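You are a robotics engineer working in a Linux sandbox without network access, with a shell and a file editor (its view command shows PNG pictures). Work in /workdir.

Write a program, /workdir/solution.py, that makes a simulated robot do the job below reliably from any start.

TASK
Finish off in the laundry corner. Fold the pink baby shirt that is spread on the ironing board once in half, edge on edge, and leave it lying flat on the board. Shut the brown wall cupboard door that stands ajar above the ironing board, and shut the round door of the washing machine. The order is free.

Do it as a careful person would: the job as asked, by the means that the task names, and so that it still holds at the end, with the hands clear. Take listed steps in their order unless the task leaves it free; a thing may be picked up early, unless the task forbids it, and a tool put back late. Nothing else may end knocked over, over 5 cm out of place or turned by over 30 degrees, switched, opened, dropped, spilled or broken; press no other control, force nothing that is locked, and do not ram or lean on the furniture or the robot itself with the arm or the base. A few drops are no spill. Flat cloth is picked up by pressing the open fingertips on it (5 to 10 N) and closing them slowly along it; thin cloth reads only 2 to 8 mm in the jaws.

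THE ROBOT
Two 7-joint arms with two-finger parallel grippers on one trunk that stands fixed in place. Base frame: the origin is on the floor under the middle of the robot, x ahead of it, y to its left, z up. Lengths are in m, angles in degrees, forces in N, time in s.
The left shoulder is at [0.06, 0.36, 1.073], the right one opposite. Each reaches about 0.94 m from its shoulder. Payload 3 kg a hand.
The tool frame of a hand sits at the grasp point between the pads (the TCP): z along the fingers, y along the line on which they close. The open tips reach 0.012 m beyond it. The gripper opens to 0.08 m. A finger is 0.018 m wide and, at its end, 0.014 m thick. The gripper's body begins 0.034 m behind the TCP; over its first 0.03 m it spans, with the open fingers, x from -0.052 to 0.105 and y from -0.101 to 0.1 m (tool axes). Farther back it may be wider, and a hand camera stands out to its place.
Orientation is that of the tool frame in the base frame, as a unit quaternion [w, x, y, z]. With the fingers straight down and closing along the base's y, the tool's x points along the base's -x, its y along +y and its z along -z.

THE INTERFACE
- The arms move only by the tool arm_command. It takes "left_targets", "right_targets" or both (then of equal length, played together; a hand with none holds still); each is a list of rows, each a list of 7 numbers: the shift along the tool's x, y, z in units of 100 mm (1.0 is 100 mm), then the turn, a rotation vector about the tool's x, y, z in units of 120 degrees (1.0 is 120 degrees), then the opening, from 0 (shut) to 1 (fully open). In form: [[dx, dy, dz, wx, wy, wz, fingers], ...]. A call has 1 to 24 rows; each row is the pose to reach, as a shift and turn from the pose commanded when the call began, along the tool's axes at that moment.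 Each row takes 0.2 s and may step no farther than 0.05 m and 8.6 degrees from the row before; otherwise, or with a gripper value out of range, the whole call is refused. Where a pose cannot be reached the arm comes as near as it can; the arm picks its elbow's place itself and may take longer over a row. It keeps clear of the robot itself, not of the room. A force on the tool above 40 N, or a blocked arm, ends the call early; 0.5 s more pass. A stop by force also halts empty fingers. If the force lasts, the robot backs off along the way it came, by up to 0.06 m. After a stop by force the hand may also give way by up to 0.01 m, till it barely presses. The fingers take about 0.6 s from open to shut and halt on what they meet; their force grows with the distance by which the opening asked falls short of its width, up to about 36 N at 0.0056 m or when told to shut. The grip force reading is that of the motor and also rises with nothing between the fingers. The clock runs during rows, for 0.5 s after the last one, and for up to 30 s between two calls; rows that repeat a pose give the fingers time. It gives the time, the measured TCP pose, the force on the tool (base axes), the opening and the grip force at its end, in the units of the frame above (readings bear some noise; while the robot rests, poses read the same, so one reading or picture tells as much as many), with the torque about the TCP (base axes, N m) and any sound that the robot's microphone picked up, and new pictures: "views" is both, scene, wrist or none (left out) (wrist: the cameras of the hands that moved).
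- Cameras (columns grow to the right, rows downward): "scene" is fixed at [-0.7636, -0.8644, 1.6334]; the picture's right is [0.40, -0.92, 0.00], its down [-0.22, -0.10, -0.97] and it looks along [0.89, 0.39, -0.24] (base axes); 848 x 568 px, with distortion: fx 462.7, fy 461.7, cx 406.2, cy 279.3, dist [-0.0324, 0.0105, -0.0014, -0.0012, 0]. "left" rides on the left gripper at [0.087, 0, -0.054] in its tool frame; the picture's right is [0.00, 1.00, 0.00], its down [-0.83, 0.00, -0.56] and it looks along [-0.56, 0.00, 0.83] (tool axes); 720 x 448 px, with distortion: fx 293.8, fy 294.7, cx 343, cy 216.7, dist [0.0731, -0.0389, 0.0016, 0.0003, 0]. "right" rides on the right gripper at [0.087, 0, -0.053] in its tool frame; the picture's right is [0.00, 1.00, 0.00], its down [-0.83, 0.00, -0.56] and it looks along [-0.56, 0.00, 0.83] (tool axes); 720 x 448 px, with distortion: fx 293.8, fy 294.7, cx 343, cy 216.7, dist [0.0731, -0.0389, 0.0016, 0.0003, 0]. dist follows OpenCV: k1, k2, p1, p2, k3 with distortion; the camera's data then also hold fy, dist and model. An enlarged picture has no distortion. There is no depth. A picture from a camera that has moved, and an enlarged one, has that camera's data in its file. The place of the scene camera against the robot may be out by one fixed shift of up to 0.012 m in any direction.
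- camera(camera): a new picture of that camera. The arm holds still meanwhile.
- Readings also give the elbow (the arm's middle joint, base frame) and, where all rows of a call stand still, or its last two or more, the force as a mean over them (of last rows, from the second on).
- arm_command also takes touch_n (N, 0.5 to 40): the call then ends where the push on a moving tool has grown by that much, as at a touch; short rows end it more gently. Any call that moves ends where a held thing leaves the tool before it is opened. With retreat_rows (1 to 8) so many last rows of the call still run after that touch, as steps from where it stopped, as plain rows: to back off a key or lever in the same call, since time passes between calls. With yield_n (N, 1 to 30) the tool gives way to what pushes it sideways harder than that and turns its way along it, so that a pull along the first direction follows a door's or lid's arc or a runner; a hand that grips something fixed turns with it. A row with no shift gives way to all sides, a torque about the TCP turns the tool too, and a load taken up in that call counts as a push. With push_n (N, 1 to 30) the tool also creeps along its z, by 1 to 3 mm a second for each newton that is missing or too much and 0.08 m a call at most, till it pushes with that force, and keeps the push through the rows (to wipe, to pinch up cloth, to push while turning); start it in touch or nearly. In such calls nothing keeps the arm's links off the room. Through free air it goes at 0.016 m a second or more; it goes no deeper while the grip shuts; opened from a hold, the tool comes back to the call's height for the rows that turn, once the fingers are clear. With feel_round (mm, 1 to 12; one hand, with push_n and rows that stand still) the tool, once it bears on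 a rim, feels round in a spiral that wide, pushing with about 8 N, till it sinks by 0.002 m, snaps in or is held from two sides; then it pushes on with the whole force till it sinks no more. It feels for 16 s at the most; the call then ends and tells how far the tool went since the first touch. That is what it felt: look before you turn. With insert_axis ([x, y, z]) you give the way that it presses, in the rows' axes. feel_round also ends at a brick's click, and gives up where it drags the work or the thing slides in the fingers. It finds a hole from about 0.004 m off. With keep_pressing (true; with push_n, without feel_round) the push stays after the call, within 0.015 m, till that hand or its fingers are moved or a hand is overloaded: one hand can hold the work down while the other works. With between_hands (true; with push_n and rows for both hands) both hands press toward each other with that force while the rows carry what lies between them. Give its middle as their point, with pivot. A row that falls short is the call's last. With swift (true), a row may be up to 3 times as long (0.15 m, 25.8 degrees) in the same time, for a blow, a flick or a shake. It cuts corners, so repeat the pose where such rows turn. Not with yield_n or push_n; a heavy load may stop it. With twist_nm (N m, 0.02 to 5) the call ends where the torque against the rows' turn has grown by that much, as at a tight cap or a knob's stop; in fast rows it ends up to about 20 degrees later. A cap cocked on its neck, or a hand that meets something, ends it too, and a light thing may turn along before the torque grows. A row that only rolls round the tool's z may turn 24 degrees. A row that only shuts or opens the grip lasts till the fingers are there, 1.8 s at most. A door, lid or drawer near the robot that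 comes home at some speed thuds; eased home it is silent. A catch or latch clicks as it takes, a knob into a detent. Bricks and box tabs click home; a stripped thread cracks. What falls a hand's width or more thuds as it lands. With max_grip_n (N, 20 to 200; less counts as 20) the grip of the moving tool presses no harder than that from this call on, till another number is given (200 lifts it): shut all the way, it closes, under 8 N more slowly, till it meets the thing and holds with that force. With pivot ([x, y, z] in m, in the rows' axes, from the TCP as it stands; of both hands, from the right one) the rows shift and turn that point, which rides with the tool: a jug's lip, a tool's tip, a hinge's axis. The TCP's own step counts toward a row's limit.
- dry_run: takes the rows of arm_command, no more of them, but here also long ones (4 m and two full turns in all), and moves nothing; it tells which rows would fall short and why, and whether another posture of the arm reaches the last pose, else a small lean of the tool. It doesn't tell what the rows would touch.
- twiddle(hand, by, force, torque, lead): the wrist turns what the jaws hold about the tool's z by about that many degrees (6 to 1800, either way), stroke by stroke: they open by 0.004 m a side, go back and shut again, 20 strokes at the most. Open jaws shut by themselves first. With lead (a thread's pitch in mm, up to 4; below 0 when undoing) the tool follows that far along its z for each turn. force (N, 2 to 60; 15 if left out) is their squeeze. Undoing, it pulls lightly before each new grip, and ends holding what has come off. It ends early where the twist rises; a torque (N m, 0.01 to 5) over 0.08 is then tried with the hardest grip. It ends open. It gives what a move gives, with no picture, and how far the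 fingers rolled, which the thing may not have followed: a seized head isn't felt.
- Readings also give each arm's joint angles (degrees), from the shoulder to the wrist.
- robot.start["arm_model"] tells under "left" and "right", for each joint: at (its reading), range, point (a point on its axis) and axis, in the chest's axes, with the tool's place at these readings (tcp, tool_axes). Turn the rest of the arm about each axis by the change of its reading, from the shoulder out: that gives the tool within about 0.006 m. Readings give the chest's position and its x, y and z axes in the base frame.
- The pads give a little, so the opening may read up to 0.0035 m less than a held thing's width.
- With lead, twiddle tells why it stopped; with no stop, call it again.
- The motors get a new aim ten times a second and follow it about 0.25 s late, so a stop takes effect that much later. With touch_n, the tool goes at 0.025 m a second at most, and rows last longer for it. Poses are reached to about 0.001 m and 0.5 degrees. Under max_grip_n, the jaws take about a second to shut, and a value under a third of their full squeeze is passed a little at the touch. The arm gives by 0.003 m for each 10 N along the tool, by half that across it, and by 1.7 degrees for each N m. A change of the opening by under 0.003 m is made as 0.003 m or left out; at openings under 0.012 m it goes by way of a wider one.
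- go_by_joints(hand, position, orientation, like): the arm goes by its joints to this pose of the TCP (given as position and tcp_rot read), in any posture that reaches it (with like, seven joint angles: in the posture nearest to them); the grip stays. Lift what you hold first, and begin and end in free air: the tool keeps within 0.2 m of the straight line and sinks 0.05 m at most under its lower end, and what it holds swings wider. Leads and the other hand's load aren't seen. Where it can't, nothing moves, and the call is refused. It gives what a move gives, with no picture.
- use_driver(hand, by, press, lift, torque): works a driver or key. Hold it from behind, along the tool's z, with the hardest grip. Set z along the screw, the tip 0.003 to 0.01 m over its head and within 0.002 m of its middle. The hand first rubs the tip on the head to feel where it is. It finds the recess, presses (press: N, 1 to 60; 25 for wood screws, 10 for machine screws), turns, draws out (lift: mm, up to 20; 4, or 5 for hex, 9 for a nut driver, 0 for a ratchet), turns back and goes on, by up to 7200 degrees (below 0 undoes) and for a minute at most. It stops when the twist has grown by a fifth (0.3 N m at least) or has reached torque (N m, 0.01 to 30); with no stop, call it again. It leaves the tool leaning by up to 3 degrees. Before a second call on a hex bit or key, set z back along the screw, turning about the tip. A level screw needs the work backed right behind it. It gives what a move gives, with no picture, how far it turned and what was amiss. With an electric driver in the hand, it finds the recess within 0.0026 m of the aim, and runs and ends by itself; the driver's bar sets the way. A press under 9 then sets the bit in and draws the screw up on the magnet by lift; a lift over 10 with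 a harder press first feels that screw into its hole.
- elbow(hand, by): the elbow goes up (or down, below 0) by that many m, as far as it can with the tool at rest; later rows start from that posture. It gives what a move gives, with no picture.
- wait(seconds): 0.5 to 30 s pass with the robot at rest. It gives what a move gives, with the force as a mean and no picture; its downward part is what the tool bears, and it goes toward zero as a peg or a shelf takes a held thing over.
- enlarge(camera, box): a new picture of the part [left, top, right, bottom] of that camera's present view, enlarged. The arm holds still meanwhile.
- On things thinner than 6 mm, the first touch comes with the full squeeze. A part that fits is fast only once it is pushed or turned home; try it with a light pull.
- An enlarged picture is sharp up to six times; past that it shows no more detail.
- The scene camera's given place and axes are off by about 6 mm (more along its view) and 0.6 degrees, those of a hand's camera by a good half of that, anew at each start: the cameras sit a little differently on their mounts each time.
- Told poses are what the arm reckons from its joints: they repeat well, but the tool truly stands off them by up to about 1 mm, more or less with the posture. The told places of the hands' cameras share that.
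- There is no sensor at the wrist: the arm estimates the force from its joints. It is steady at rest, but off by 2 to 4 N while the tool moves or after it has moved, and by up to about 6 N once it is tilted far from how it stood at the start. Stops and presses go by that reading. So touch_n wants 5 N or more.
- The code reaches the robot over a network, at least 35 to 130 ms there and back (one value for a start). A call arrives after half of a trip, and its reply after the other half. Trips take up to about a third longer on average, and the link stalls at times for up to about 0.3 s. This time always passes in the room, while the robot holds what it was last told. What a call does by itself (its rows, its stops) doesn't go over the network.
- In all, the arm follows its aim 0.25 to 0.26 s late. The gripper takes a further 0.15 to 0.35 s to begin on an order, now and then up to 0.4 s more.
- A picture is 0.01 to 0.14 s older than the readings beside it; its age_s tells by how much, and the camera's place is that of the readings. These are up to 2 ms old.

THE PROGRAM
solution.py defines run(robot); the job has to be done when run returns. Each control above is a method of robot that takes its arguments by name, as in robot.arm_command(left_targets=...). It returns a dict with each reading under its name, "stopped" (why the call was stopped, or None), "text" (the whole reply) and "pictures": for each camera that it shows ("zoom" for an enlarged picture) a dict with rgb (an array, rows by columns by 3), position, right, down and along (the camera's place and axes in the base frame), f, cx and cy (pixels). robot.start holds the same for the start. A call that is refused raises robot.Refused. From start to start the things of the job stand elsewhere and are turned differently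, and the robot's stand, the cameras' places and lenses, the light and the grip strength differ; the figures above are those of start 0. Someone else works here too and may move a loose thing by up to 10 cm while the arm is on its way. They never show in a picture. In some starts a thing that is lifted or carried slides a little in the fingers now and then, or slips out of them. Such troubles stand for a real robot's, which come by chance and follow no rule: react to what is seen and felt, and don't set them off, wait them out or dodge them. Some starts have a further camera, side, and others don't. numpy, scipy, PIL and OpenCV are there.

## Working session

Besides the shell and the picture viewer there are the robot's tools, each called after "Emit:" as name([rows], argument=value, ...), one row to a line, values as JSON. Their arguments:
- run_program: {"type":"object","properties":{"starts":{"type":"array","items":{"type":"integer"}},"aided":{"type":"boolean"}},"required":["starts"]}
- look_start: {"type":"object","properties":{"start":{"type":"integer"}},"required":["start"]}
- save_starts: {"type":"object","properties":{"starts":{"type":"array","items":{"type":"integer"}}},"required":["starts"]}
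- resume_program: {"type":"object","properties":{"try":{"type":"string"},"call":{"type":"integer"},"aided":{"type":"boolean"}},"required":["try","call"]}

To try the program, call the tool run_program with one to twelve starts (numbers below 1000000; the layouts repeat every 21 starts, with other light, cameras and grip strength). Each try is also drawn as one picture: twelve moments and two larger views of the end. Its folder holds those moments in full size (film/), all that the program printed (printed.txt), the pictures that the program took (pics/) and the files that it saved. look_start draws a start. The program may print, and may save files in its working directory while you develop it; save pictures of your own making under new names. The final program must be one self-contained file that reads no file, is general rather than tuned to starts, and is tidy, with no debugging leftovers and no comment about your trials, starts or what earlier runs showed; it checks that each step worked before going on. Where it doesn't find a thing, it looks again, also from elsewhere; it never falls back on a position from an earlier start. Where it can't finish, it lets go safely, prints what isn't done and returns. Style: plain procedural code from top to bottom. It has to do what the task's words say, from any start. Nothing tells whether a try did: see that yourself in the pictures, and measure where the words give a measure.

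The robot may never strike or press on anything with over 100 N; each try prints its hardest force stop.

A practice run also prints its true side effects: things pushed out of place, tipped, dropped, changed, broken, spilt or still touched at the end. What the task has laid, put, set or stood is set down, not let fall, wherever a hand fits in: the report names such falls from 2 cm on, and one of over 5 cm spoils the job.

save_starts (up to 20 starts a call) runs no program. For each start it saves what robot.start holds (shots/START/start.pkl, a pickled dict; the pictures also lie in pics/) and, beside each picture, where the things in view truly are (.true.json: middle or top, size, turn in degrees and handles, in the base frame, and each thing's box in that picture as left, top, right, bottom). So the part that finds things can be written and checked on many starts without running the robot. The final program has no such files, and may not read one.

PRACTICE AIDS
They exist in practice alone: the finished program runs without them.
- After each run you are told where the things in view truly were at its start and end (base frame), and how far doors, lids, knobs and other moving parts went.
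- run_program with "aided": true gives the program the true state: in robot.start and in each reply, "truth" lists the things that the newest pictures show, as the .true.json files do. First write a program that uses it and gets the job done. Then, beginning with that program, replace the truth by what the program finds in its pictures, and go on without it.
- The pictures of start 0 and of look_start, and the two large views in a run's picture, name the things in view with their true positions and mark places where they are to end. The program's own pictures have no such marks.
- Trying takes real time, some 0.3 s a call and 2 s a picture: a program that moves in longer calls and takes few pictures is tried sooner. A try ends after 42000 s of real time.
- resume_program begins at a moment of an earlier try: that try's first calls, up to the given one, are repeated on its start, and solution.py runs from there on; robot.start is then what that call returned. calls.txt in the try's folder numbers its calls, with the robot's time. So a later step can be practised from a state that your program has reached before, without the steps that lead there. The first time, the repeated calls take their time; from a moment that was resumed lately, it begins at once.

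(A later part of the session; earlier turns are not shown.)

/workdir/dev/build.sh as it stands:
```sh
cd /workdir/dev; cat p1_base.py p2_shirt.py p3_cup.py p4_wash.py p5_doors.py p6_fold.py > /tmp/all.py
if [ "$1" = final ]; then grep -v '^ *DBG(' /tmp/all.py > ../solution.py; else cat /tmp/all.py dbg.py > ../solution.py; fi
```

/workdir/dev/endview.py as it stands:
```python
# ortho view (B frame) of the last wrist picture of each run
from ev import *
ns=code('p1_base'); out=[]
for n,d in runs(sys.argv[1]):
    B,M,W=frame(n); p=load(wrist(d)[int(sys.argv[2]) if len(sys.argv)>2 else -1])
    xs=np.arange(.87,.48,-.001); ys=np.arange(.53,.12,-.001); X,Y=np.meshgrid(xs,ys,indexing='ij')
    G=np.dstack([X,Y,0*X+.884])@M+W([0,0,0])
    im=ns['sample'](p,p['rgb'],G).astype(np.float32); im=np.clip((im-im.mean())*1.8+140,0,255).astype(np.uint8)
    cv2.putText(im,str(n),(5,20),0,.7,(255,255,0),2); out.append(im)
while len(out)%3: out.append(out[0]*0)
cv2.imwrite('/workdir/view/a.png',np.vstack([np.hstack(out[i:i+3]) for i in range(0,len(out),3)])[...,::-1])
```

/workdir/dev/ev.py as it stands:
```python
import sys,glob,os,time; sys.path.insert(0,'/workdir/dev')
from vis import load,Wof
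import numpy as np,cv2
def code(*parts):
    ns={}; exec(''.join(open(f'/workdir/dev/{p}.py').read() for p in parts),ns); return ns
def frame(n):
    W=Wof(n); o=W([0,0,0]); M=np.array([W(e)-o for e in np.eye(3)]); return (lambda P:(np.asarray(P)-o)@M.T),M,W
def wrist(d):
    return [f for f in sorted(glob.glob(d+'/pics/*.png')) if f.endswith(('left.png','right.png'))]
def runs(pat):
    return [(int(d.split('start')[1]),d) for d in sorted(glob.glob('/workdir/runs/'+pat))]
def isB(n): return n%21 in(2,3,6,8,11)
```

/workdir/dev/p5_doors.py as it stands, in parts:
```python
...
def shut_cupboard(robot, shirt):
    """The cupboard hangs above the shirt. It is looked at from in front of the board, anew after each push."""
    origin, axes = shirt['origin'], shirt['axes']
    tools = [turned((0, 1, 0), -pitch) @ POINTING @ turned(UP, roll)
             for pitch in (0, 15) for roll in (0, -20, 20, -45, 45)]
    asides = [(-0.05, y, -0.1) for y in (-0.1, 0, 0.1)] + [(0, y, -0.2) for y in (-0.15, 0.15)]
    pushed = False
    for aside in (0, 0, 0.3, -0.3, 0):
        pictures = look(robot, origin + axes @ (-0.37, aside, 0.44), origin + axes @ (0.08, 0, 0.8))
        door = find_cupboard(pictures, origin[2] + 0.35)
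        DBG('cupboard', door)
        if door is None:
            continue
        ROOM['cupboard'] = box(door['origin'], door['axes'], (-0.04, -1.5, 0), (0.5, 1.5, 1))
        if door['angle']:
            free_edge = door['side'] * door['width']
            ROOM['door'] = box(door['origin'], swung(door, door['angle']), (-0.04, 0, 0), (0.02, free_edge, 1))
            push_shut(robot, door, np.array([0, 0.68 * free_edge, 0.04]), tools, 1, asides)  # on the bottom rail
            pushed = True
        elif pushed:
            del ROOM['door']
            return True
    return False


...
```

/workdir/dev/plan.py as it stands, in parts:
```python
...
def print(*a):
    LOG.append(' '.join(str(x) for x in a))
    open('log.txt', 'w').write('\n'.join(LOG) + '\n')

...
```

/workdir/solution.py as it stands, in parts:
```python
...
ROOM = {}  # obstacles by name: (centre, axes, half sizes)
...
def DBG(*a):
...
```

```bash
cd /workdir/dev; python3 - <<'EOF'
s=open('p5_doors.py').read()
s=s.replace("    pushed = False\n","").replace("            pushed = True\n","").replace("        elif pushed:\n","        elif 'door' in ROOM:  # it has been seen ajar and now lies flush\n")
open('p5_doors.py','w').write(s)
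EOF
sh build.sh; cd /tmp/w; (python3 /workdir/dev/t7.py 2,stop12 2,none > a.txt 2>&1 &  python3 /workdir/dev/t7.py 0,stop5 0,none > b.txt 2>&1; wait); cat a.txt b.txt | uniq | cut -c1-170
cd /workdir; sh dev/build.sh final; python3 -m py_compile solution.py; python3 -m pyflakes solution.py 2>&1 | head; grep -nE 'DBG|truth|open\(|top_of' solution.py; awk 'length>120' solution.py; wc -l solution.py; grep -n '#' solution.py | cut -c1-170 | sed 's/^\([0-9]*\):.*#/\1 #/' ; cp solution.py dev/solution_final.py
```

```text
Trouble: a move was stopped: force
== 2,stop12 sim 173.8 cpu 15.3 arm gap 0.071 [['left', '0.034'], ['left', '0.0311']]
    home [0.0, 0.0] pats 1
== 2,none sim 175.8 cpu 16.1 arm gap 0.071 [['left', '0.034'], ['left', '0.0311']]
    home [0.0, 0.0] pats 1
Trouble: a move was stopped: force
== 0,stop5 sim 136.4 cpu 12.3 arm gap 0.011 [['right', '0.034'], ['left', '0.0585']]
    home [0.0, 0.0] pats 1
== 0,none sim 154.3 cpu 12.5 arm gap 0.033 [['right', '0.034'], ['left', '0.0585']]
    home [0.0, 0.0] pats 1
python3.13: No module named pyflakes
946 solution.py
11 # fingers along x, camera below them
12 # widest opening
13 # the fingertips reach this far beyond the TCP
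15 # latest readings
16 # opening asked of each hand, in m
17 # joint model of each arm
18 # each hand camera's place and axes in its tool frame
19 # pose in which each hand waits
20 # obstacles by name: (centre, axes, half sizes)
23 # ---------------------------------------------------------------- geometry
55 # ---------------------------------------------------------------- moving
87 # the arm has to be at rest for a picture to match its pose
102 # ---------------------------------------------------------------- planning
104 # The arm as a chain of balls: column, shoulder, upper arm, elbow, forearm, wrist; then the hand (tool frame).
158 # the hand's place is known exactly and it works close to things
231 # brings the wrists down to the elbows' height
234 # Until it is found, the furniture may be anywhere below the hands or above the elbows.
239 # ---------------------------------------------------------------- looking
294 # ---------------------------------------------------------------- finding the shirt
370 # the sleeves are at the neck's end
376 # ---------------------------------------------------------------- finding the cupboard door
445 # ---------------------------------------------------------------- finding the washing machine
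452 # the fingers show there
536 # ---------------------------------------------------------------- shutting the doors
576 # a stiff catch is pressed in short steps, so it gets no more force than it needs
582 # as the catch gives, the hand springs after the door
604 # on the bottom rail
605 # it has been seen ajar and now lies flush
662 # ---------------------------------------------------------------- folding the shirt
664 # opening with which the fingertips are set on the cloth
665 # the inner fingertip stands this far inside the edge
666 # height from which a hand checks its place
712 # the tuck between the fingers takes up some cloth
742 # with no sliding, the sleeve is up before the hem is taken
787 # the touch tells the height better than the pictures
858 # Cloth that has slipped out of one hand is laid back by the other, to begin again.
866 # no hand has drawn the cloth flat beside the neck
876 # ---------------------------------------------------------------- the job
909 # free, or freer than it is now
940 # door and all
```

```bash
cd /workdir; python3 - <<'EOF'
import ast
tree=ast.parse(open('solution.py').read())
names={n.id for n in ast.walk(tree) if isinstance(n,ast.Name) and isinstance(n.ctx,ast.Load)}
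for f in tree.body:
    if isinstance(f,ast.FunctionDef):
        if f.name not in names and f.name!='run': print('unused function',f.name)
        loads={n.id for n in ast.walk(f) if isinstance(n,ast.Name) and isinstance(n.ctx,ast.Load)}
        stores={n.id for n in ast.walk(f) if isinstance(n,ast.Name) and isinstance(n.ctx,ast.Store)}|{a.arg for a in f.args.args}|{h.name for h in ast.walk(f) if isinstance(h,ast.ExceptHandler) and h.name}
        if stores-loads-{'_'}: print(f.name,stores-loads-{'_'})
EOF
sed -n '/^def carry/,/^def fold_shirt/p' solution.py
```

```text
carry {'trouble'}
def carry(robot, hands, places):
    """Takes hands that hold cloth to their places. Tells whether they all still hold it."""
    ways = {hand: [place] for hand, place in zip(hands, places)}
    try:
        move(robot, ways, 0.02)
    except RuntimeError as trouble:
        if all(map(holds, hands)):
            raise
        move(robot, ways, 0.02)
    return all(map(holds, hands))


def pat(robot, hand, above):
    """Presses the cloth down lightly below the pose `above`."""
    move(robot, {hand: [above, shifted(above, -0.025 * UP)]})
    move(robot, {hand: [shifted(above, -0.065 * UP)]}, 0.004, touch_n=5)
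    move(robot, {hand: [above]})


def is_folded(cloth, shirt):
    """Whether the cloth now has the area, the length and the width of half the shirt."""
    folded, spread = (np.ptp(np.percentile(points[:, :2], (0.5, 99.5), axis=0), axis=0)
                      for points in ((cloth - shirt['origin']) @ shirt['axes'], shirt['points']))
    return 0.44 < len(cloth) / len(shirt['points']) < 0.6 and np.abs(folded - spread * (1, 0.5)).max() < 0.03


def fold_shirt(robot, shirt):
```

```bash
cd /workdir/dev; python3 - <<'EOF'
s=open('p6_fold.py').read()
s=s.replace("""    except RuntimeError as trouble:
        DBG('carry stopped', trouble)
""","""    except RuntimeError:  # a move also ends where the cloth leaves the fingers
        DBG('carry stopped')
""")
open('p6_fold.py','w').write(s)
EOF
sh build.sh final; cd ..; python3 -m py_compile solution.py && cp solution.py dev/solution_final.py; md5sum solution.py
```

```text
fe193135b200f5b79aeb1aa565c30638  solution.py
```

Emit:
run_program(starts=[180,181,182,183,184,185,186,188,191,192,195,197])

```text
start 180: the program ran to its end; ended at 180 s after 67 calls; force stops 1, the hardest at 40 N; side effects: none; picture: runs/019_start180/film.png
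truly, at the start (base frame, m): mending cupboard left door middle [0.397, -0.411, 1.774], turned to 25.0 degrees (shut 0.0, open 100.0); washing machine door middle [0.745, 0.337, 0.442], turned to 30.0 degrees (shut 0.0, open 130.0); pink baby shirt middle [0.418, -0.56, 0.88], its own corners [[0.389, -0.347, 0.882], [0.205, -0.53, 0.881], [0.26, -0.801, 0.882], [0.66, -0.402, 0.882]], 100% lying open; ironing board top top [0.362, -0.599, 0.879], turned -135.0 degrees; green clothes peg middle [0.522, -0.55, 1.525], turned -134.0 degrees; yellow clothes peg middle [0.556, -0.514, 1.525], turned -134.0 degrees; green clothes peg middle [0.54, -0.534, 1.525], turned -139.0 degrees; yellow clothes peg middle [0.572, -0.5, 1.525], turned -137.0 degrees; blue clothes peg middle [0.591, -0.485, 1.525], turned -133.0 degrees; blue clothes peg middle [0.604, -0.464, 1.525], turned -137.0 degrees; red clothes peg middle [0.624, -0.451, 1.525], turned -132.0 degrees; tape roll middle [0.415, -0.654, 1.527], turned -132.0 degrees; red clothes peg middle [0.641, -0.431, 1.525], turned -135.0 degrees; green clothes peg middle [0.586, -0.586, 1.525], turned -133.0 degrees; green clothes peg middle [0.569, -0.603, 1.525], turned -135.0 degrees; yellow clothes peg middle [0.609, -0.567, 1.525], turned -131.0 degrees
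truly, at the end (base frame, m): mending cupboard left door middle [0.446, -0.48, 1.774], turned to 0.0 degrees (shut 0.0, open 100.0); washing machine door middle [0.811, 0.232, 0.442], turned to 0.0 degrees (shut 0.0, open 130.0); pink baby shirt middle [0.433, -0.541, 0.882], its own corners [[0.292, -0.445, 0.887], [0.3, -0.431, 0.88], [0.357, -0.702, 0.881], [0.345, -0.712, 0.887]], 58% lying open; ironing board top top [0.362, -0.599, 0.879], turned -135.0 degrees; washing machine program dial middle [0.811, 0.243, 0.776], turned to 0.0 degrees (shut 0.0, open 315.0)
truly, parts that move: mending cupboard left door turns from 0 (shut) to 100 (open) degrees: 25 at the start, 0 to 25 on the way, 0 at the end; washing machine door turns from 0 (shut) to 130 (open) degrees: 30 at the start, 0 to 30 on the way, 0 at the end; washing machine program dial turns from 0 (shut) to 315 (open) degrees: 0 at the start, 0 to 0 on the way, 0 at the end; washing machine power button slides from 0 (shut) to 2 (open) mm: -0 at the start, -0 to -0 on the way, -0 at the end; washing machine drum turns from 0 (shut) to 120 (open) degrees: 0 at the start, 0 to 0 on the way, 0 at the end; washing machine soap drawer slides from 0 (shut) to 200 (open) mm: 0 at the start, 0 to 0 on the way, 0 at the end

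start 181: the program ran to its end; ended at 177 s after 72 calls; force stops 0; side effects: none; picture: runs/019_start181/film.png
truly, at the start (base frame, m): mending cupboard left door middle [0.397, -0.411, 1.774], turned to 25.0 degrees (shut 0.0, open 100.0); washing machine door middle [0.745, 0.337, 0.442], turned to 30.0 degrees (shut 0.0, open 130.0); pink baby shirt middle [0.418, -0.56, 0.88], its own corners [[0.389, -0.347, 0.882], [0.205, -0.53, 0.881], [0.26, -0.801, 0.882], [0.66, -0.402, 0.882]], 100% lying open; ironing board top top [0.362, -0.599, 0.879], turned -135.0 degrees; green clothes peg middle [0.522, -0.55, 1.525], turned -134.0 degrees; yellow clothes peg middle [0.556, -0.514, 1.525], turned -134.0 degrees; green clothes peg middle [0.54, -0.534, 1.525], turned -139.0 degrees; yellow clothes peg middle [0.572, -0.5, 1.525], turned -137.0 degrees; blue clothes peg middle [0.591, -0.485, 1.525], turned -133.0 degrees; blue clothes peg middle [0.604, -0.464, 1.525], turned -137.0 degrees; tape roll middle [0.415, -0.654, 1.527], turned -132.0 degrees; red clothes peg middle [0.641, -0.431, 1.525], turned -135.0 degrees; green clothes peg middle [0.586, -0.586, 1.525], turned -133.0 degrees; green clothes peg middle [0.569, -0.603, 1.525], turned -135.0 degrees; yellow clothes peg middle [0.609, -0.567, 1.525], turned -131.0 degrees; yellow clothes peg middle [0.625, -0.548, 1.525], turned -133.0 degrees
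truly, at the end (base frame, m): mending cupboard left door middle [0.446, -0.48, 1.774], turned to 0.0 degrees (shut 0.0, open 100.0); washing machine door middle [0.811, 0.232, 0.442], turned to -0.0 degrees (shut 0.0, open 130.0); pink baby shirt middle [0.434, -0.541, 0.883], its own corners [[0.3, -0.439, 0.897], [0.302, -0.431, 0.884], [0.356, -0.704, 0.881], [0.351, -0.71, 0.89]], 56% lying open; ironing board top top [0.362, -0.599, 0.879], turned -135.0 degrees; washing machine program dial middle [0.811, 0.243, 0.776], turned to 0.0 degrees (shut 0.0, open 315.0)
truly, parts that move: mending cupboard left door turns from 0 (shut) to 100 (open) degrees: 25 at the start, 0 to 25 on the way, 0 at the end; washing machine door turns from 0 (shut) to 130 (open) degrees: 30 at the start, -0 to 30 on the way, -0 at the end; washing machine program dial turns from 0 (shut) to 315 (open) degrees: 0 at the start, 0 to 0 on the way, 0 at the end; washing machine power button slides from 0 (shut) to 2 (open) mm: -0 at the start, -0 to -0 on the way, -0 at the end; washing machine drum turns from 0 (shut) to 120 (open) degrees: 0 at the start, 0 to 0 on the way, 0 at the end; washing machine soap drawer slides from 0 (shut) to 200 (open) mm: 0 at the start, 0 to 0 on the way, 0 at the end

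start 182: the program ran to its end; ended at 178 s after 68 calls; force stops 0; side effects: none; picture: runs/019_start182/film.png
truly, at the start (base frame, m): mending cupboard left door middle [0.397, -0.411, 1.774], turned to 25.0 degrees (shut 0.0, open 100.0); washing machine door middle [0.745, 0.337, 0.442], turned to 30.0 degrees (shut 0.0, open 130.0); pink baby shirt middle [0.418, -0.56, 0.88], its own corners [[0.389, -0.347, 0.882], [0.205, -0.53, 0.881], [0.26, -0.801, 0.882], [0.66, -0.402, 0.882]], 100% lying open; ironing board top top [0.362, -0.599, 0.879], turned -135.0 degrees; green clothes peg middle [0.522, -0.55, 1.525], turned -134.0 degrees; yellow clothes peg middle [0.556, -0.514, 1.525], turned -134.0 degrees; blue clothes peg middle [0.604, -0.464, 1.525], turned -137.0 degrees
truly, at the end (base frame, m): mending cupboard left door middle [0.446, -0.48, 1.774], turned to 0.0 degrees (shut 0.0, open 100.0); washing machine door middle [0.811, 0.232, 0.442], turned to 0.0 degrees (shut 0.0, open 130.0); pink baby shirt middle [0.438, -0.538, 0.882], its own corners [[0.308, -0.429, 0.894], [0.301, -0.433, 0.88], [0.355, -0.707, 0.883], [0.353, -0.701, 0.889]], 54% lying open; ironing board top top [0.362, -0.599, 0.879], turned -135.0 degrees; washing machine program dial middle [0.811, 0.243, 0.776], turned to 0.0 degrees (shut 0.0, open 315.0)
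truly, parts that move: mending cupboard left door turns from 0 (shut) to 100 (open) degrees: 25 at the start, 0 to 25 on the way, 0 at the end; washing machine door turns from 0 (shut) to 130 (open) degrees: 30 at the start, 0 to 30 on the way, 0 at the end; washing machine program dial turns from 0 (shut) to 315 (open) degrees: 0 at the start, 0 to 0 on the way, 0 at the end; mending cupboard right door turns from 0 (shut) to 100 (open) degrees: 0 at the start, 0 to 0 on the way, 0 at the end; washing machine power button slides from 0 (shut) to 2 (open) mm: -0 at the start, -0 to -0 on the way, -0 at the end; washing machine drum turns from 0 (shut) to 120 (open) degrees: 0 at the start, 0 to 0 on the way, 0 at the end; washing machine soap drawer slides from 0 (shut) to 200 (open) mm: 0 at the start, 0 to 0 on the way, 0 at the end

start 183: the program ran to its end; ended at 174 s after 68 calls; force stops 1, the hardest at 40 N; side effects: none; picture: runs/019_start183/film.png
truly, at the start (base frame, m): mending cupboard left door middle [0.397, -0.411, 1.774], turned to 25.0 degrees (shut 0.0, open 100.0); washing machine door middle [0.745, 0.337, 0.442], turned to 30.0 degrees (shut 0.0, open 130.0); pink baby shirt middle [0.418, -0.56, 0.88], its own corners [[0.389, -0.347, 0.882], [0.205, -0.53, 0.881], [0.26, -0.801, 0.882], [0.66, -0.402, 0.882]], 100% lying open; ironing board top top [0.362, -0.599, 0.879], turned -135.0 degrees; green clothes peg middle [0.522, -0.55, 1.525], turned -134.0 degrees; yellow clothes peg middle [0.556, -0.514, 1.525], turned -134.0 degrees; green clothes peg middle [0.54, -0.534, 1.525], turned -139.0 degrees; yellow clothes peg middle [0.572, -0.5, 1.525], turned -137.0 degrees; green clothes peg middle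 [0.586, -0.586, 1.525], turned -133.0 degrees; green clothes peg middle [0.569, -0.603, 1.525], turned -135.0 degrees; yellow clothes peg middle [0.609, -0.567, 1.525], turned -131.0 degrees; yellow clothes peg middle [0.625, -0.548, 1.525], turned -133.0 degrees; blue clothes peg middle [0.64, -0.537, 1.525], turned -133.0 degrees; blue clothes peg middle [0.662, -0.517, 1.525], turned -135.0 degrees
truly, at the end (base frame, m): mending cupboard left door middle [0.446, -0.48, 1.774], turned to 0.0 degrees (shut 0.0, open 100.0); washing machine door middle [0.811, 0.232, 0.442], turned to 0.0 degrees (shut 0.0, open 130.0); pink baby shirt middle [0.437, -0.539, 0.883], its own corners [[0.307, -0.431, 0.894], [0.298, -0.435, 0.883], [0.352, -0.71, 0.882], [0.353, -0.696, 0.889]], 55% lying open; ironing board top top [0.362, -0.599, 0.879], turned -135.0 degrees; washing machine program dial middle [0.811, 0.243, 0.776], turned to 0.0 degrees (shut 0.0, open 315.0)
truly, parts that move: mending cupboard left door turns from 0 (shut) to 100 (open) degrees: 25 at the start, 0 to 25 on the way, 0 at the end; washing machine door turns from 0 (shut) to 130 (open) degrees: 30 at the start, -0 to 30 on the way, 0 at the end; washing machine program dial turns from 0 (shut) to 315 (open) degrees: 0 at the start, 0 to 0 on the way, 0 at the end; washing machine power button slides from 0 (shut) to 2 (open) mm: -0 at the start, -0 to -0 on the way, -0 at the end; washing machine soap drawer slides from 0 (shut) to 200 (open) mm: 0 at the start, 0 to 0 on the way, 0 at the end; washing machine drum turns from 0 (shut) to 120 (open) degrees: 0 at the start, 0 to 0 on the way, 0 at the end

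start 184: the program ran to its end; ended at 185 s after 69 calls; force stops 0; side effects: none; picture: runs/019_start184/film.png
truly, at the start (base frame, m): mending cupboard left door middle [0.397, -0.411, 1.774], turned to 25.0 degrees (shut 0.0, open 100.0); washing machine door middle [0.745, 0.337, 0.442], turned to 30.0 degrees (shut 0.0, open 130.0); pink baby shirt middle [0.418, -0.56, 0.88], its own corners [[0.389, -0.347, 0.882], [0.205, -0.53, 0.881], [0.26, -0.801, 0.882], [0.66, -0.402, 0.882]], 100% lying open; ironing board top top [0.362, -0.599, 0.879], turned -135.0 degrees; green clothes peg middle [0.522, -0.55, 1.525], turned -134.0 degrees; yellow clothes peg middle [0.556, -0.514, 1.525], turned -134.0 degrees; green clothes peg middle [0.54, -0.534, 1.525], turned -139.0 degrees; blue clothes peg middle [0.604, -0.464, 1.525], turned -137.0 degrees; red clothes peg middle [0.641, -0.431, 1.525], turned -135.0 degrees
truly, at the end (base frame, m): mending cupboard left door middle [0.446, -0.48, 1.774], turned to 0.0 degrees (shut 0.0, open 100.0); washing machine door middle [0.811, 0.232, 0.442], turned to 0.0 degrees (shut 0.0, open 130.0); pink baby shirt middle [0.439, -0.541, 0.883], its own corners [[0.321, -0.432, 0.899], [0.302, -0.439, 0.88], [0.362, -0.71, 0.883], [0.349, -0.701, 0.891]], 55% lying open; ironing board top top [0.362, -0.599, 0.879], turned -135.0 degrees; washing machine program dial middle [0.811, 0.243, 0.776], turned to 0.0 degrees (shut 0.0, open 315.0)
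truly, parts that move: mending cupboard left door turns from 0 (shut) to 100 (open) degrees: 25 at the start, 0 to 25 on the way, 0 at the end; washing machine door turns from 0 (shut) to 130 (open) degrees: 30 at the start, 0 to 30 on the way, 0 at the end; washing machine program dial turns from 0 (shut) to 315 (open) degrees: 0 at the start, 0 to 0 on the way, 0 at the end; mending cupboard right door turns from 0 (shut) to 100 (open) degrees: 0 at the start, 0 to 0 on the way, 0 at the end; washing machine power button slides from 0 (shut) to 2 (open) mm: -0 at the start, -0 to -0 on the way, -0 at the end; washing machine drum turns from 0 (shut) to 120 (open) degrees: 0 at the start, 0 to 0 on the way, 0 at the end; washing machine soap drawer slides from 0 (shut) to 200 (open) mm: 0 at the start, 0 to 0 on the way, 0 at the end

start 185: the program ran to its end; ended at 172 s after 70 calls; force stops 1, the hardest at 40 N; side effects: none; picture: runs/019_start185/film.png
truly, at the start (base frame, m): mending cupboard left door middle [0.397, -0.411, 1.774], turned to 25.0 degrees (shut 0.0, open 100.0); washing machine door middle [0.745, 0.337, 0.442], turned to 30.0 degrees (shut 0.0, open 130.0); pink baby shirt middle [0.418, -0.56, 0.88], its own corners [[0.389, -0.347, 0.882], [0.205, -0.53, 0.881], [0.26, -0.801, 0.882], [0.66, -0.402, 0.882]], 100% lying open; ironing board top top [0.362, -0.599, 0.879], turned -135.0 degrees; green clothes peg middle [0.522, -0.55, 1.525], turned -134.0 degrees; yellow clothes peg middle [0.556, -0.514, 1.525], turned -134.0 degrees; green clothes peg middle [0.54, -0.534, 1.525], turned -139.0 degrees; yellow clothes peg middle [0.572, -0.5, 1.525], turned -137.0 degrees; blue clothes peg middle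 [0.591, -0.485, 1.525], turned -133.0 degrees; blue clothes peg middle [0.604, -0.464, 1.525], turned -137.0 degrees; red clothes peg middle [0.624, -0.451, 1.525], turned -132.0 degrees; red clothes peg middle [0.641, -0.431, 1.525], turned -135.0 degrees; blue clothes peg middle [0.662, -0.517, 1.525], turned -135.0 degrees; red clothes peg middle [0.677, -0.504, 1.525], turned -132.0 degrees; red clothes peg middle [0.692, -0.484, 1.525], turned -137.0 degrees
truly, at the end (base frame, m): mending cupboard left door middle [0.446, -0.48, 1.774], turned to 0.0 degrees (shut 0.0, open 100.0); washing machine door middle [0.811, 0.232, 0.442], turned to -0.0 degrees (shut 0.0, open 130.0); pink baby shirt middle [0.438, -0.541, 0.882], its own corners [[0.303, -0.433, 0.891], [0.301, -0.438, 0.88], [0.362, -0.708, 0.882], [0.349, -0.704, 0.891]], 55% lying open; ironing board top top [0.362, -0.599, 0.879], turned -135.0 degrees; washing machine program dial middle [0.811, 0.243, 0.776], turned to 0.0 degrees (shut 0.0, open 315.0)
truly, parts that move: mending cupboard left door turns from 0 (shut) to 100 (open) degrees: 25 at the start, 0 to 25 on the way, 0 at the end; washing machine door turns from 0 (shut) to 130 (open) degrees: 30 at the start, -0 to 30 on the way, -0 at the end; washing machine program dial turns from 0 (shut) to 315 (open) degrees: 0 at the start, 0 to 0 on the way, 0 at the end; washing machine power button slides from 0 (shut) to 2 (open) mm: -0 at the start, -0 to -0 on the way, -0 at the end; washing machine drum turns from 0 (shut) to 120 (open) degrees: 0 at the start, 0 to 0 on the way, 0 at the end; washing machine soap drawer slides from 0 (shut) to 200 (open) mm: 0 at the start, 0 to 0 on the way, 0 at the end

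start 186: the program ran to its end; ended at 176 s after 69 calls; force stops 1, the hardest at 40 N; side effects: none; picture: runs/019_start186/film.png
truly, at the start (base frame, m): mending cupboard left door middle [0.397, -0.411, 1.774], turned to 25.0 degrees (shut 0.0, open 100.0); washing machine door middle [0.745, 0.337, 0.442], turned to 30.0 degrees (shut 0.0, open 130.0); pink baby shirt middle [0.418, -0.56, 0.88], its own corners [[0.389, -0.347, 0.882], [0.205, -0.53, 0.881], [0.26, -0.801, 0.882], [0.66, -0.402, 0.882]], 100% lying open; ironing board top top [0.362, -0.599, 0.879], turned -135.0 degrees; green clothes peg middle [0.522, -0.55, 1.525], turned -134.0 degrees; yellow clothes peg middle [0.556, -0.514, 1.525], turned -134.0 degrees; green clothes peg middle [0.54, -0.534, 1.525], turned -139.0 degrees; yellow clothes peg middle [0.572, -0.5, 1.525], turned -137.0 degrees; blue clothes peg middle [0.591, -0.485, 1.525], turned -133.0 degrees; blue clothes peg middle [0.604, -0.464, 1.525], turned -137.0 degrees; tape roll middle [0.415, -0.654, 1.527], turned -132.0 degrees; red clothes peg middle [0.641, -0.431, 1.525], turned -135.0 degrees; green clothes peg middle [0.586, -0.586, 1.525], turned -133.0 degrees; green clothes peg middle [0.569, -0.603, 1.525], turned -135.0 degrees; yellow clothes peg middle [0.609, -0.567, 1.525], turned -131.0 degrees; yellow clothes peg middle [0.625, -0.548, 1.525], turned -133.0 degrees
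truly, at the end (base frame, m): mending cupboard left door middle [0.446, -0.48, 1.774], turned to 0.0 degrees (shut 0.0, open 100.0); washing machine door middle [0.811, 0.232, 0.442], turned to 0.0 degrees (shut 0.0, open 130.0); pink baby shirt middle [0.436, -0.538, 0.882], its own corners [[0.303, -0.434, 0.895], [0.3, -0.43, 0.885], [0.352, -0.705, 0.882], [0.355, -0.702, 0.891]], 54% lying open; ironing board top top [0.362, -0.599, 0.879], turned -135.0 degrees; washing machine program dial middle [0.811, 0.243, 0.776], turned to 0.0 degrees (shut 0.0, open 315.0)
truly, parts that move: mending cupboard left door turns from 0 (shut) to 100 (open) degrees: 25 at the start, 0 to 25 on the way, 0 at the end; washing machine door turns from 0 (shut) to 130 (open) degrees: 30 at the start, -0 to 30 on the way, 0 at the end; washing machine program dial turns from 0 (shut) to 315 (open) degrees: 0 at the start, 0 to 0 on the way, 0 at the end; washing machine power button slides from 0 (shut) to 2 (open) mm: -0 at the start, -0 to -0 on the way, -0 at the end; washing machine soap drawer slides from 0 (shut) to 200 (open) mm: 0 at the start, 0 to 0 on the way, 0 at the end; washing machine drum turns from 0 (shut) to 120 (open) degrees: 0 at the start, 0 to 0 on the way, 0 at the end

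start 188: the program ran to its end; ended at 190 s after 73 calls; force stops 1, the hardest at 40 N; side effects: none; picture: runs/019_start188/film.png
truly, at the start (base frame, m): mending cupboard left door middle [0.397, -0.411, 1.774], turned to 25.0 degrees (shut 0.0, open 100.0); washing machine door middle [0.745, 0.337, 0.442], turned to 30.0 degrees (shut 0.0, open 130.0); pink baby shirt middle [0.418, -0.56, 0.88], its own corners [[0.389, -0.347, 0.882], [0.205, -0.53, 0.881], [0.26, -0.801, 0.882], [0.66, -0.402, 0.882]], 100% lying open; ironing board top top [0.362, -0.599, 0.879], turned -135.0 degrees; green clothes peg middle [0.522, -0.55, 1.525], turned -134.0 degrees; yellow clothes peg middle [0.556, -0.514, 1.525], turned -134.0 degrees; green clothes peg middle [0.54, -0.534, 1.525], turned -139.0 degrees; yellow clothes peg middle [0.572, -0.5, 1.525], turned -137.0 degrees; blue clothes peg middle [0.591, -0.485, 1.525], turned -133.0 degrees; blue clothes peg middle [0.604, -0.464, 1.525], turned -137.0 degrees; red clothes peg middle [0.624, -0.451, 1.525], turned -132.0 degrees; red clothes peg middle [0.641, -0.431, 1.525], turned -135.0 degrees
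truly, at the end (base frame, m): mending cupboard left door middle [0.446, -0.48, 1.774], turned to 0.0 degrees (shut 0.0, open 100.0); washing machine door middle [0.811, 0.232, 0.442], turned to 0.0 degrees (shut 0.0, open 130.0); pink baby shirt middle [0.43, -0.539, 0.882], its own corners [[0.296, -0.451, 0.894], [0.299, -0.421, 0.88], [0.346, -0.697, 0.881], [0.347, -0.706, 0.895]], 56% lying open; ironing board top top [0.362, -0.599, 0.879], turned -135.0 degrees; washing machine program dial middle [0.811, 0.243, 0.776], turned to 0.0 degrees (shut 0.0, open 315.0)
truly, parts that move: mending cupboard left door turns from 0 (shut) to 100 (open) degrees: 25 at the start, 0 to 25 on the way, 0 at the end; washing machine door turns from 0 (shut) to 130 (open) degrees: 30 at the start, -0 to 30 on the way, 0 at the end; washing machine program dial turns from 0 (shut) to 315 (open) degrees: 0 at the start, 0 to 0 on the way, 0 at the end; mending cupboard right door turns from 0 (shut) to 100 (open) degrees: 0 at the start, 0 to 0 on the way, 0 at the end; washing machine power button slides from 0 (shut) to 2 (open) mm: -0 at the start, -0 to -0 on the way, -0 at the end; washing machine drum turns from 0 (shut) to 120 (open) degrees: 0 at the start, 0 to 0 on the way, 0 at the end; washing machine soap drawer slides from 0 (shut) to 200 (open) mm: 0 at the start, 0 to 0 on the way, 0 at the end

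start 191: the program ran to its end; ended at 213 s after 70 calls; force stops 0; side effects: none; picture: runs/019_start191/film.png
truly, at the start (base frame, m): mending cupboard left door middle [0.571, 0.29, 1.774], turned to 25.0 degrees (shut 0.0, open 100.0); washing machine door middle [0.289, 1.065, 0.442], turned to 30.0 degrees (shut 0.0, open 130.0); pink baby shirt middle [0.692, 0.2, 0.88], its own corners [[0.52, 0.33, 0.882], [0.52, 0.07, 0.881], [0.751, -0.083, 0.882], [0.751, 0.483, 0.882]], 100% lying open; ironing board top top [0.68, 0.132, 0.879], turned -90.0 degrees
truly, at the end (base frame, m): mending cupboard left door middle [0.655, 0.275, 1.774], turned to 0.0 degrees (shut 0.0, open 100.0); washing machine door middle [0.409, 1.038, 0.442], turned to 0.0 degrees (shut 0.0, open 130.0); pink baby shirt middle [0.69, 0.308, 0.882], its own corners [[0.52, 0.328, 0.88], [0.518, 0.33, 0.889], [0.744, 0.488, 0.888], [0.753, 0.479, 0.881]], 55% lying open; ironing board top top [0.68, 0.132, 0.879], turned -90.0 degrees
truly, parts that move: mending cupboard left door turns from 0 (shut) to 100 (open) degrees: 25 at the start, 0 to 25 on the way, 0 at the end; washing machine door turns from 0 (shut) to 130 (open) degrees: 30 at the start, 0 to 30 on the way, 0 at the end; mending cupboard right door turns from 0 (shut) to 100 (open) degrees: 0 at the start, 0 to 0 on the way, 0 at the end; washing machine program dial turns from 0 (shut) to 315 (open) degrees: 0 at the start, 0 to 0 on the way, 0 at the end; washing machine power button slides from 0 (shut) to 2 (open) mm: -0 at the start, -0 to -0 on the way, -0 at the end; washing machine drum turns from 0 (shut) to 120 (open) degrees: 0 at the start, 0 to 0 on the way, 0 at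 the end; washing machine soap drawer slides from 0 (shut) to 200 (open) mm: 0 at the start, 0 to 0 on the way, 0 at the end

start 192: the program ran to its end; ended at 209 s after 70 calls; force stops 0; side effects: none; picture: runs/019_start192/film.png
truly, at the start (base frame, m): mending cupboard left door middle [0.571, 0.29, 1.774], turned to 25.0 degrees (shut 0.0, open 100.0); washing machine door middle [0.289, 1.065, 0.442], turned to 30.0 degrees (shut 0.0, open 130.0); pink baby shirt middle [0.692, 0.2, 0.88], its own corners [[0.52, 0.33, 0.882], [0.52, 0.07, 0.881], [0.751, -0.083, 0.882], [0.751, 0.483, 0.882]], 100% lying open; ironing board top top [0.68, 0.132, 0.879], turned -90.0 degrees; yellow clothes peg middle [0.756, 0.33, 1.525], turned -89.0 degrees; blue clothes peg middle [0.756, 0.399, 1.525], turned -92.0 degrees; yellow clothes peg middle [0.758, 0.35, 1.525], turned -92.0 degrees; blue clothes peg middle [0.761, 0.375, 1.525], turned -88.0 degrees; green clothes peg middle [0.759, 0.305, 1.525], turned -94.0 degrees; red clothes peg middle [0.76, 0.422, 1.525], turned -87.0 degrees; green clothes peg middle [0.758, 0.28, 1.525], turned -89.0 degrees; red clothes peg middle [0.758, 0.448, 1.525], turned -90.0 degrees; red clothes peg middle [0.835, 0.423, 1.525], turned -87.0 degrees; red clothes peg middle [0.831, 0.447, 1.525], turned -92.0 degrees
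truly, at the end (base frame, m): mending cupboard left door middle [0.655, 0.275, 1.774], turned to 0.0 degrees (shut 0.0, open 100.0); washing machine door middle [0.409, 1.038, 0.442], turned to 0.0 degrees (shut 0.0, open 130.0); pink baby shirt middle [0.69, 0.307, 0.883], its own corners [[0.519, 0.327, 0.88], [0.52, 0.334, 0.889], [0.749, 0.486, 0.887], [0.753, 0.478, 0.881]], 55% lying open; ironing board top top [0.68, 0.132, 0.879], turned -90.0 degrees
truly, parts that move: mending cupboard left door turns from 0 (shut) to 100 (open) degrees: 25 at the start, 0 to 25 on the way, 0 at the end; washing machine door turns from 0 (shut) to 130 (open) degrees: 30 at the start, 0 to 30 on the way, 0 at the end; washing machine program dial turns from 0 (shut) to 315 (open) degrees: 0 at the start, 0 to 0 on the way, 0 at the end; washing machine power button slides from 0 (shut) to 2 (open) mm: -0 at the start, -0 to -0 on the way, -0 at the end; washing machine drum turns from 0 (shut) to 120 (open) degrees: 0 at the start, 0 to 0 on the way, 0 at the end; washing machine soap drawer slides from 0 (shut) to 200 (open) mm: 0 at the start, 0 to 0 on the way, 0 at the end

start 195: the program ran to its end; ended at 211 s after 72 calls; force stops 1, the hardest at 40 N; side effects: none; picture: runs/019_start195/film.png
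truly, at the start (base frame, m): mending cupboard left door middle [0.571, 0.29, 1.774], turned to 25.0 degrees (shut 0.0, open 100.0); washing machine door middle [0.289, 1.065, 0.442], turned to 30.0 degrees (shut 0.0, open 130.0); pink baby shirt middle [0.692, 0.2, 0.88], its own corners [[0.52, 0.33, 0.882], [0.52, 0.07, 0.881], [0.751, -0.083, 0.882], [0.751, 0.483, 0.882]], 100% lying open; ironing board top top [0.68, 0.132, 0.879], turned -90.0 degrees
truly, at the end (base frame, m): mending cupboard left door middle [0.655, 0.275, 1.774], turned to 0.0 degrees (shut 0.0, open 100.0); washing machine door middle [0.409, 1.038, 0.442], turned to 0.0 degrees (shut 0.0, open 130.0); pink baby shirt middle [0.689, 0.313, 0.882], its own corners [[0.518, 0.33, 0.88], [0.521, 0.347, 0.887], [0.748, 0.496, 0.884], [0.752, 0.48, 0.881]], 56% lying open; ironing board top top [0.68, 0.132, 0.879], turned -90.0 degrees
truly, parts that move: mending cupboard left door turns from 0 (shut) to 100 (open) degrees: 25 at the start, 0 to 25 on the way, 0 at the end; washing machine door turns from 0 (shut) to 130 (open) degrees: 30 at the start, -0 to 30 on the way, 0 at the end; mending cupboard right door turns from 0 (shut) to 100 (open) degrees: 0 at the start, 0 to 0 on the way, 0 at the end; washing machine program dial turns from 0 (shut) to 315 (open) degrees: 0 at the start, 0 to 0 on the way, 0 at the end; washing machine power button slides from 0 (shut) to 2 (open) mm: -0 at the start, -0 to -0 on the way, -0 at the end; washing machine drum turns from 0 (shut) to 120 (open) degrees: 0 at the start, 0 to 0 on the way, 0 at the end; washing machine soap drawer slides from 0 (shut) to 200 (open) mm: 0 at the start, 0 to 0 on the way, 0 at the end

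start 197: the program ran to its end; ended at 203 s after 69 calls; force stops 0; side effects: none; picture: runs/019_start197/film.png
truly, at the start (base frame, m): mending cupboard left door middle [0.571, 0.29, 1.774], turned to 25.0 degrees (shut 0.0, open 100.0); washing machine door middle [0.289, 1.065, 0.442], turned to 30.0 degrees (shut 0.0, open 130.0); pink baby shirt middle [0.692, 0.2, 0.88], its own corners [[0.52, 0.33, 0.882], [0.52, 0.07, 0.881], [0.751, -0.083, 0.882], [0.751, 0.483, 0.882]], 100% lying open; ironing board top top [0.68, 0.132, 0.879], turned -90.0 degrees; tape roll middle [0.756, 0.131, 1.527], turned -87.0 degrees
truly, at the end (base frame, m): mending cupboard left door middle [0.655, 0.275, 1.774], turned to 0.0 degrees (shut 0.0, open 100.0); washing machine door middle [0.409, 1.038, 0.442], turned to 0.0 degrees (shut 0.0, open 130.0); pink baby shirt middle [0.691, 0.312, 0.882], its own corners [[0.519, 0.328, 0.88], [0.525, 0.346, 0.889], [0.751, 0.487, 0.887], [0.752, 0.481, 0.881]], 55% lying open; ironing board top top [0.68, 0.132, 0.879], turned -90.0 degrees
truly, parts that move: mending cupboard left door turns from 0 (shut) to 100 (open) degrees: 25 at the start, 0 to 25 on the way, 0 at the end; washing machine door turns from 0 (shut) to 130 (open) degrees: 30 at the start, 0 to 30 on the way, 0 at the end; mending cupboard right door turns from 0 (shut) to 100 (open) degrees: 0 at the start, 0 to 0 on the way, 0 at the end; washing machine program dial turns from 0 (shut) to 315 (open) degrees: 0 at the start, 0 to 0 on the way, 0 at the end; washing machine power button slides from 0 (shut) to 2 (open) mm: -0 at the start, -0 to -0 on the way, -0 at the end; washing machine soap drawer slides from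 0 (shut) to 200 (open) mm: 0 at the start, 0 to 0 on the way, 0 at the end; washing machine drum turns from 0 (shut) to 120 (open) degrees: 0 at the start, 0 to 0 on the way, 0 at the end
```

```bash
cd /workdir; wc -c runs/019_start*/printed.txt | tail -13; python3 - <<'EOF'
import numpy as np
c={180:[[0.292,-0.445],[0.3,-0.431],[0.357,-0.702],[0.345,-0.712]],181:[[0.3,-0.439],[0.302,-0.431],[0.356,-0.704],[0.351,-0.71]],182:[[0.308,-0.429],[0.301,-0.433],[0.355,-0.707],[0.353,-0.701]],183:[[0.307,-0.431],[0.298,-0.435],[0.352,-0.71],[0.353,-0.696]],184:[[0.321,-0.432],[0.302,-0.439],[0.362,-0.71],[0.349,-0.701]],185:[[0.303,-0.433],[0.301,-0.438],[0.362,-0.708],[0.349,-0.704]],186:[[0.303,-0.434],[0.3,-0.43],[0.352,-0.705],[0.355,-0.702]],188:[[0.296,-0.451],[0.299,-0.421],[0.346,-0.697],[0.347,-0.706]],191:[[0.52,0.328],[0.518,0.33],[0.744,0.488],[0.753,0.479]],192:[[0.519,0.327],[0.52,0.334],[0.749,0.486],[0.753,0.478]],195:[[0.518,0.33],[0.521,0.347],[0.748,0.496],[0.752,0.48]],197:[[0.519,0.328],[0.525,0.346],[0.751,0.487],[0.752,0.481]]}
for n,v in c.items():
    v=np.array(v); print(n,np.round(100*np.linalg.norm(v[[0,2]]-v[[1,3]],axis=1),1),end='; ')
EOF
echo; tail -32 runs/019_start188/calls.txt | tr '\n' ';' | sed 's/ s arm_command//g'; echo; tail -30 runs/019_start186/calls.txt | tr '\n' ';' | sed 's/ s arm_command//g'; cd dev; sed -i 's/ys=np.arange(.53,.12,-.001);/ys=np.arange(.53,.12,-.001)-(0 if isB(n) else .13);/' endview.py; python3 endview.py '019_start*'; python3 -c "
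import cv2; a=cv2.imread('/workdir/view/a.png'); cv2.imwrite('/workdir/view/a.png',cv2.resize(a,None,fx=.8,fy=.8,interpolation=cv2.INTER_AREA))"
```

```text
0 runs/019_start180/printed.txt
0 runs/019_start181/printed.txt
0 runs/019_start182/printed.txt
0 runs/019_start183/printed.txt
0 runs/019_start184/printed.txt
0 runs/019_start185/printed.txt
0 runs/019_start186/printed.txt
0 runs/019_start188/printed.txt
0 runs/019_start191/printed.txt
0 runs/019_start192/printed.txt
0 runs/019_start195/printed.txt
0 runs/019_start197/printed.txt
0 total
180 [1.6 1.6]; 181 [0.8 0.8]; 182 [0.8 0.6]; 183 [1.  1.4]; 184 [2.  1.6]; 185 [0.5 1.4]; 186 [0.5 0.4]; 188 [3.  0.9]; 191 [0.3 1.3]; 192 [0.7 0.9]; 195 [1.7 1.6]; 197 [1.9 0.6]; 
42 111.4;43 113.0;44 115.2;45 116.4 s go_by_joints;46 121.0;47 122.6;48 124.4;49 129.4;50 131.6;51 132.4;52 134.3;53 137.1;54 139.3;55 140.1;56 142.3;57 145.1;58 145.8;59 148.8;60 152.4;61 154.6;62 156.9;63 159.5;64 161.4;65 164.2;66 171.6;67 174.2;68 176.4;69 178.1;70 181.9;71 185.4;72 187.8;73 189.7;
40 106.9;41 109.8;42 114.3;43 115.9;44 117.7;45 122.1;46 123.5;47 124.4;48 126.3;49 129.1;50 132.0;51 133.0;52 135.2;53 137.9;54 139.5;55 142.4;56 145.2;57 147.3;58 149.9;59 152.2;60 154.2;61 157.0;62 159.2;63 161.7;64 164.0;65 165.5;66 168.7;67 172.2;68 174.6;69 176.4;
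```

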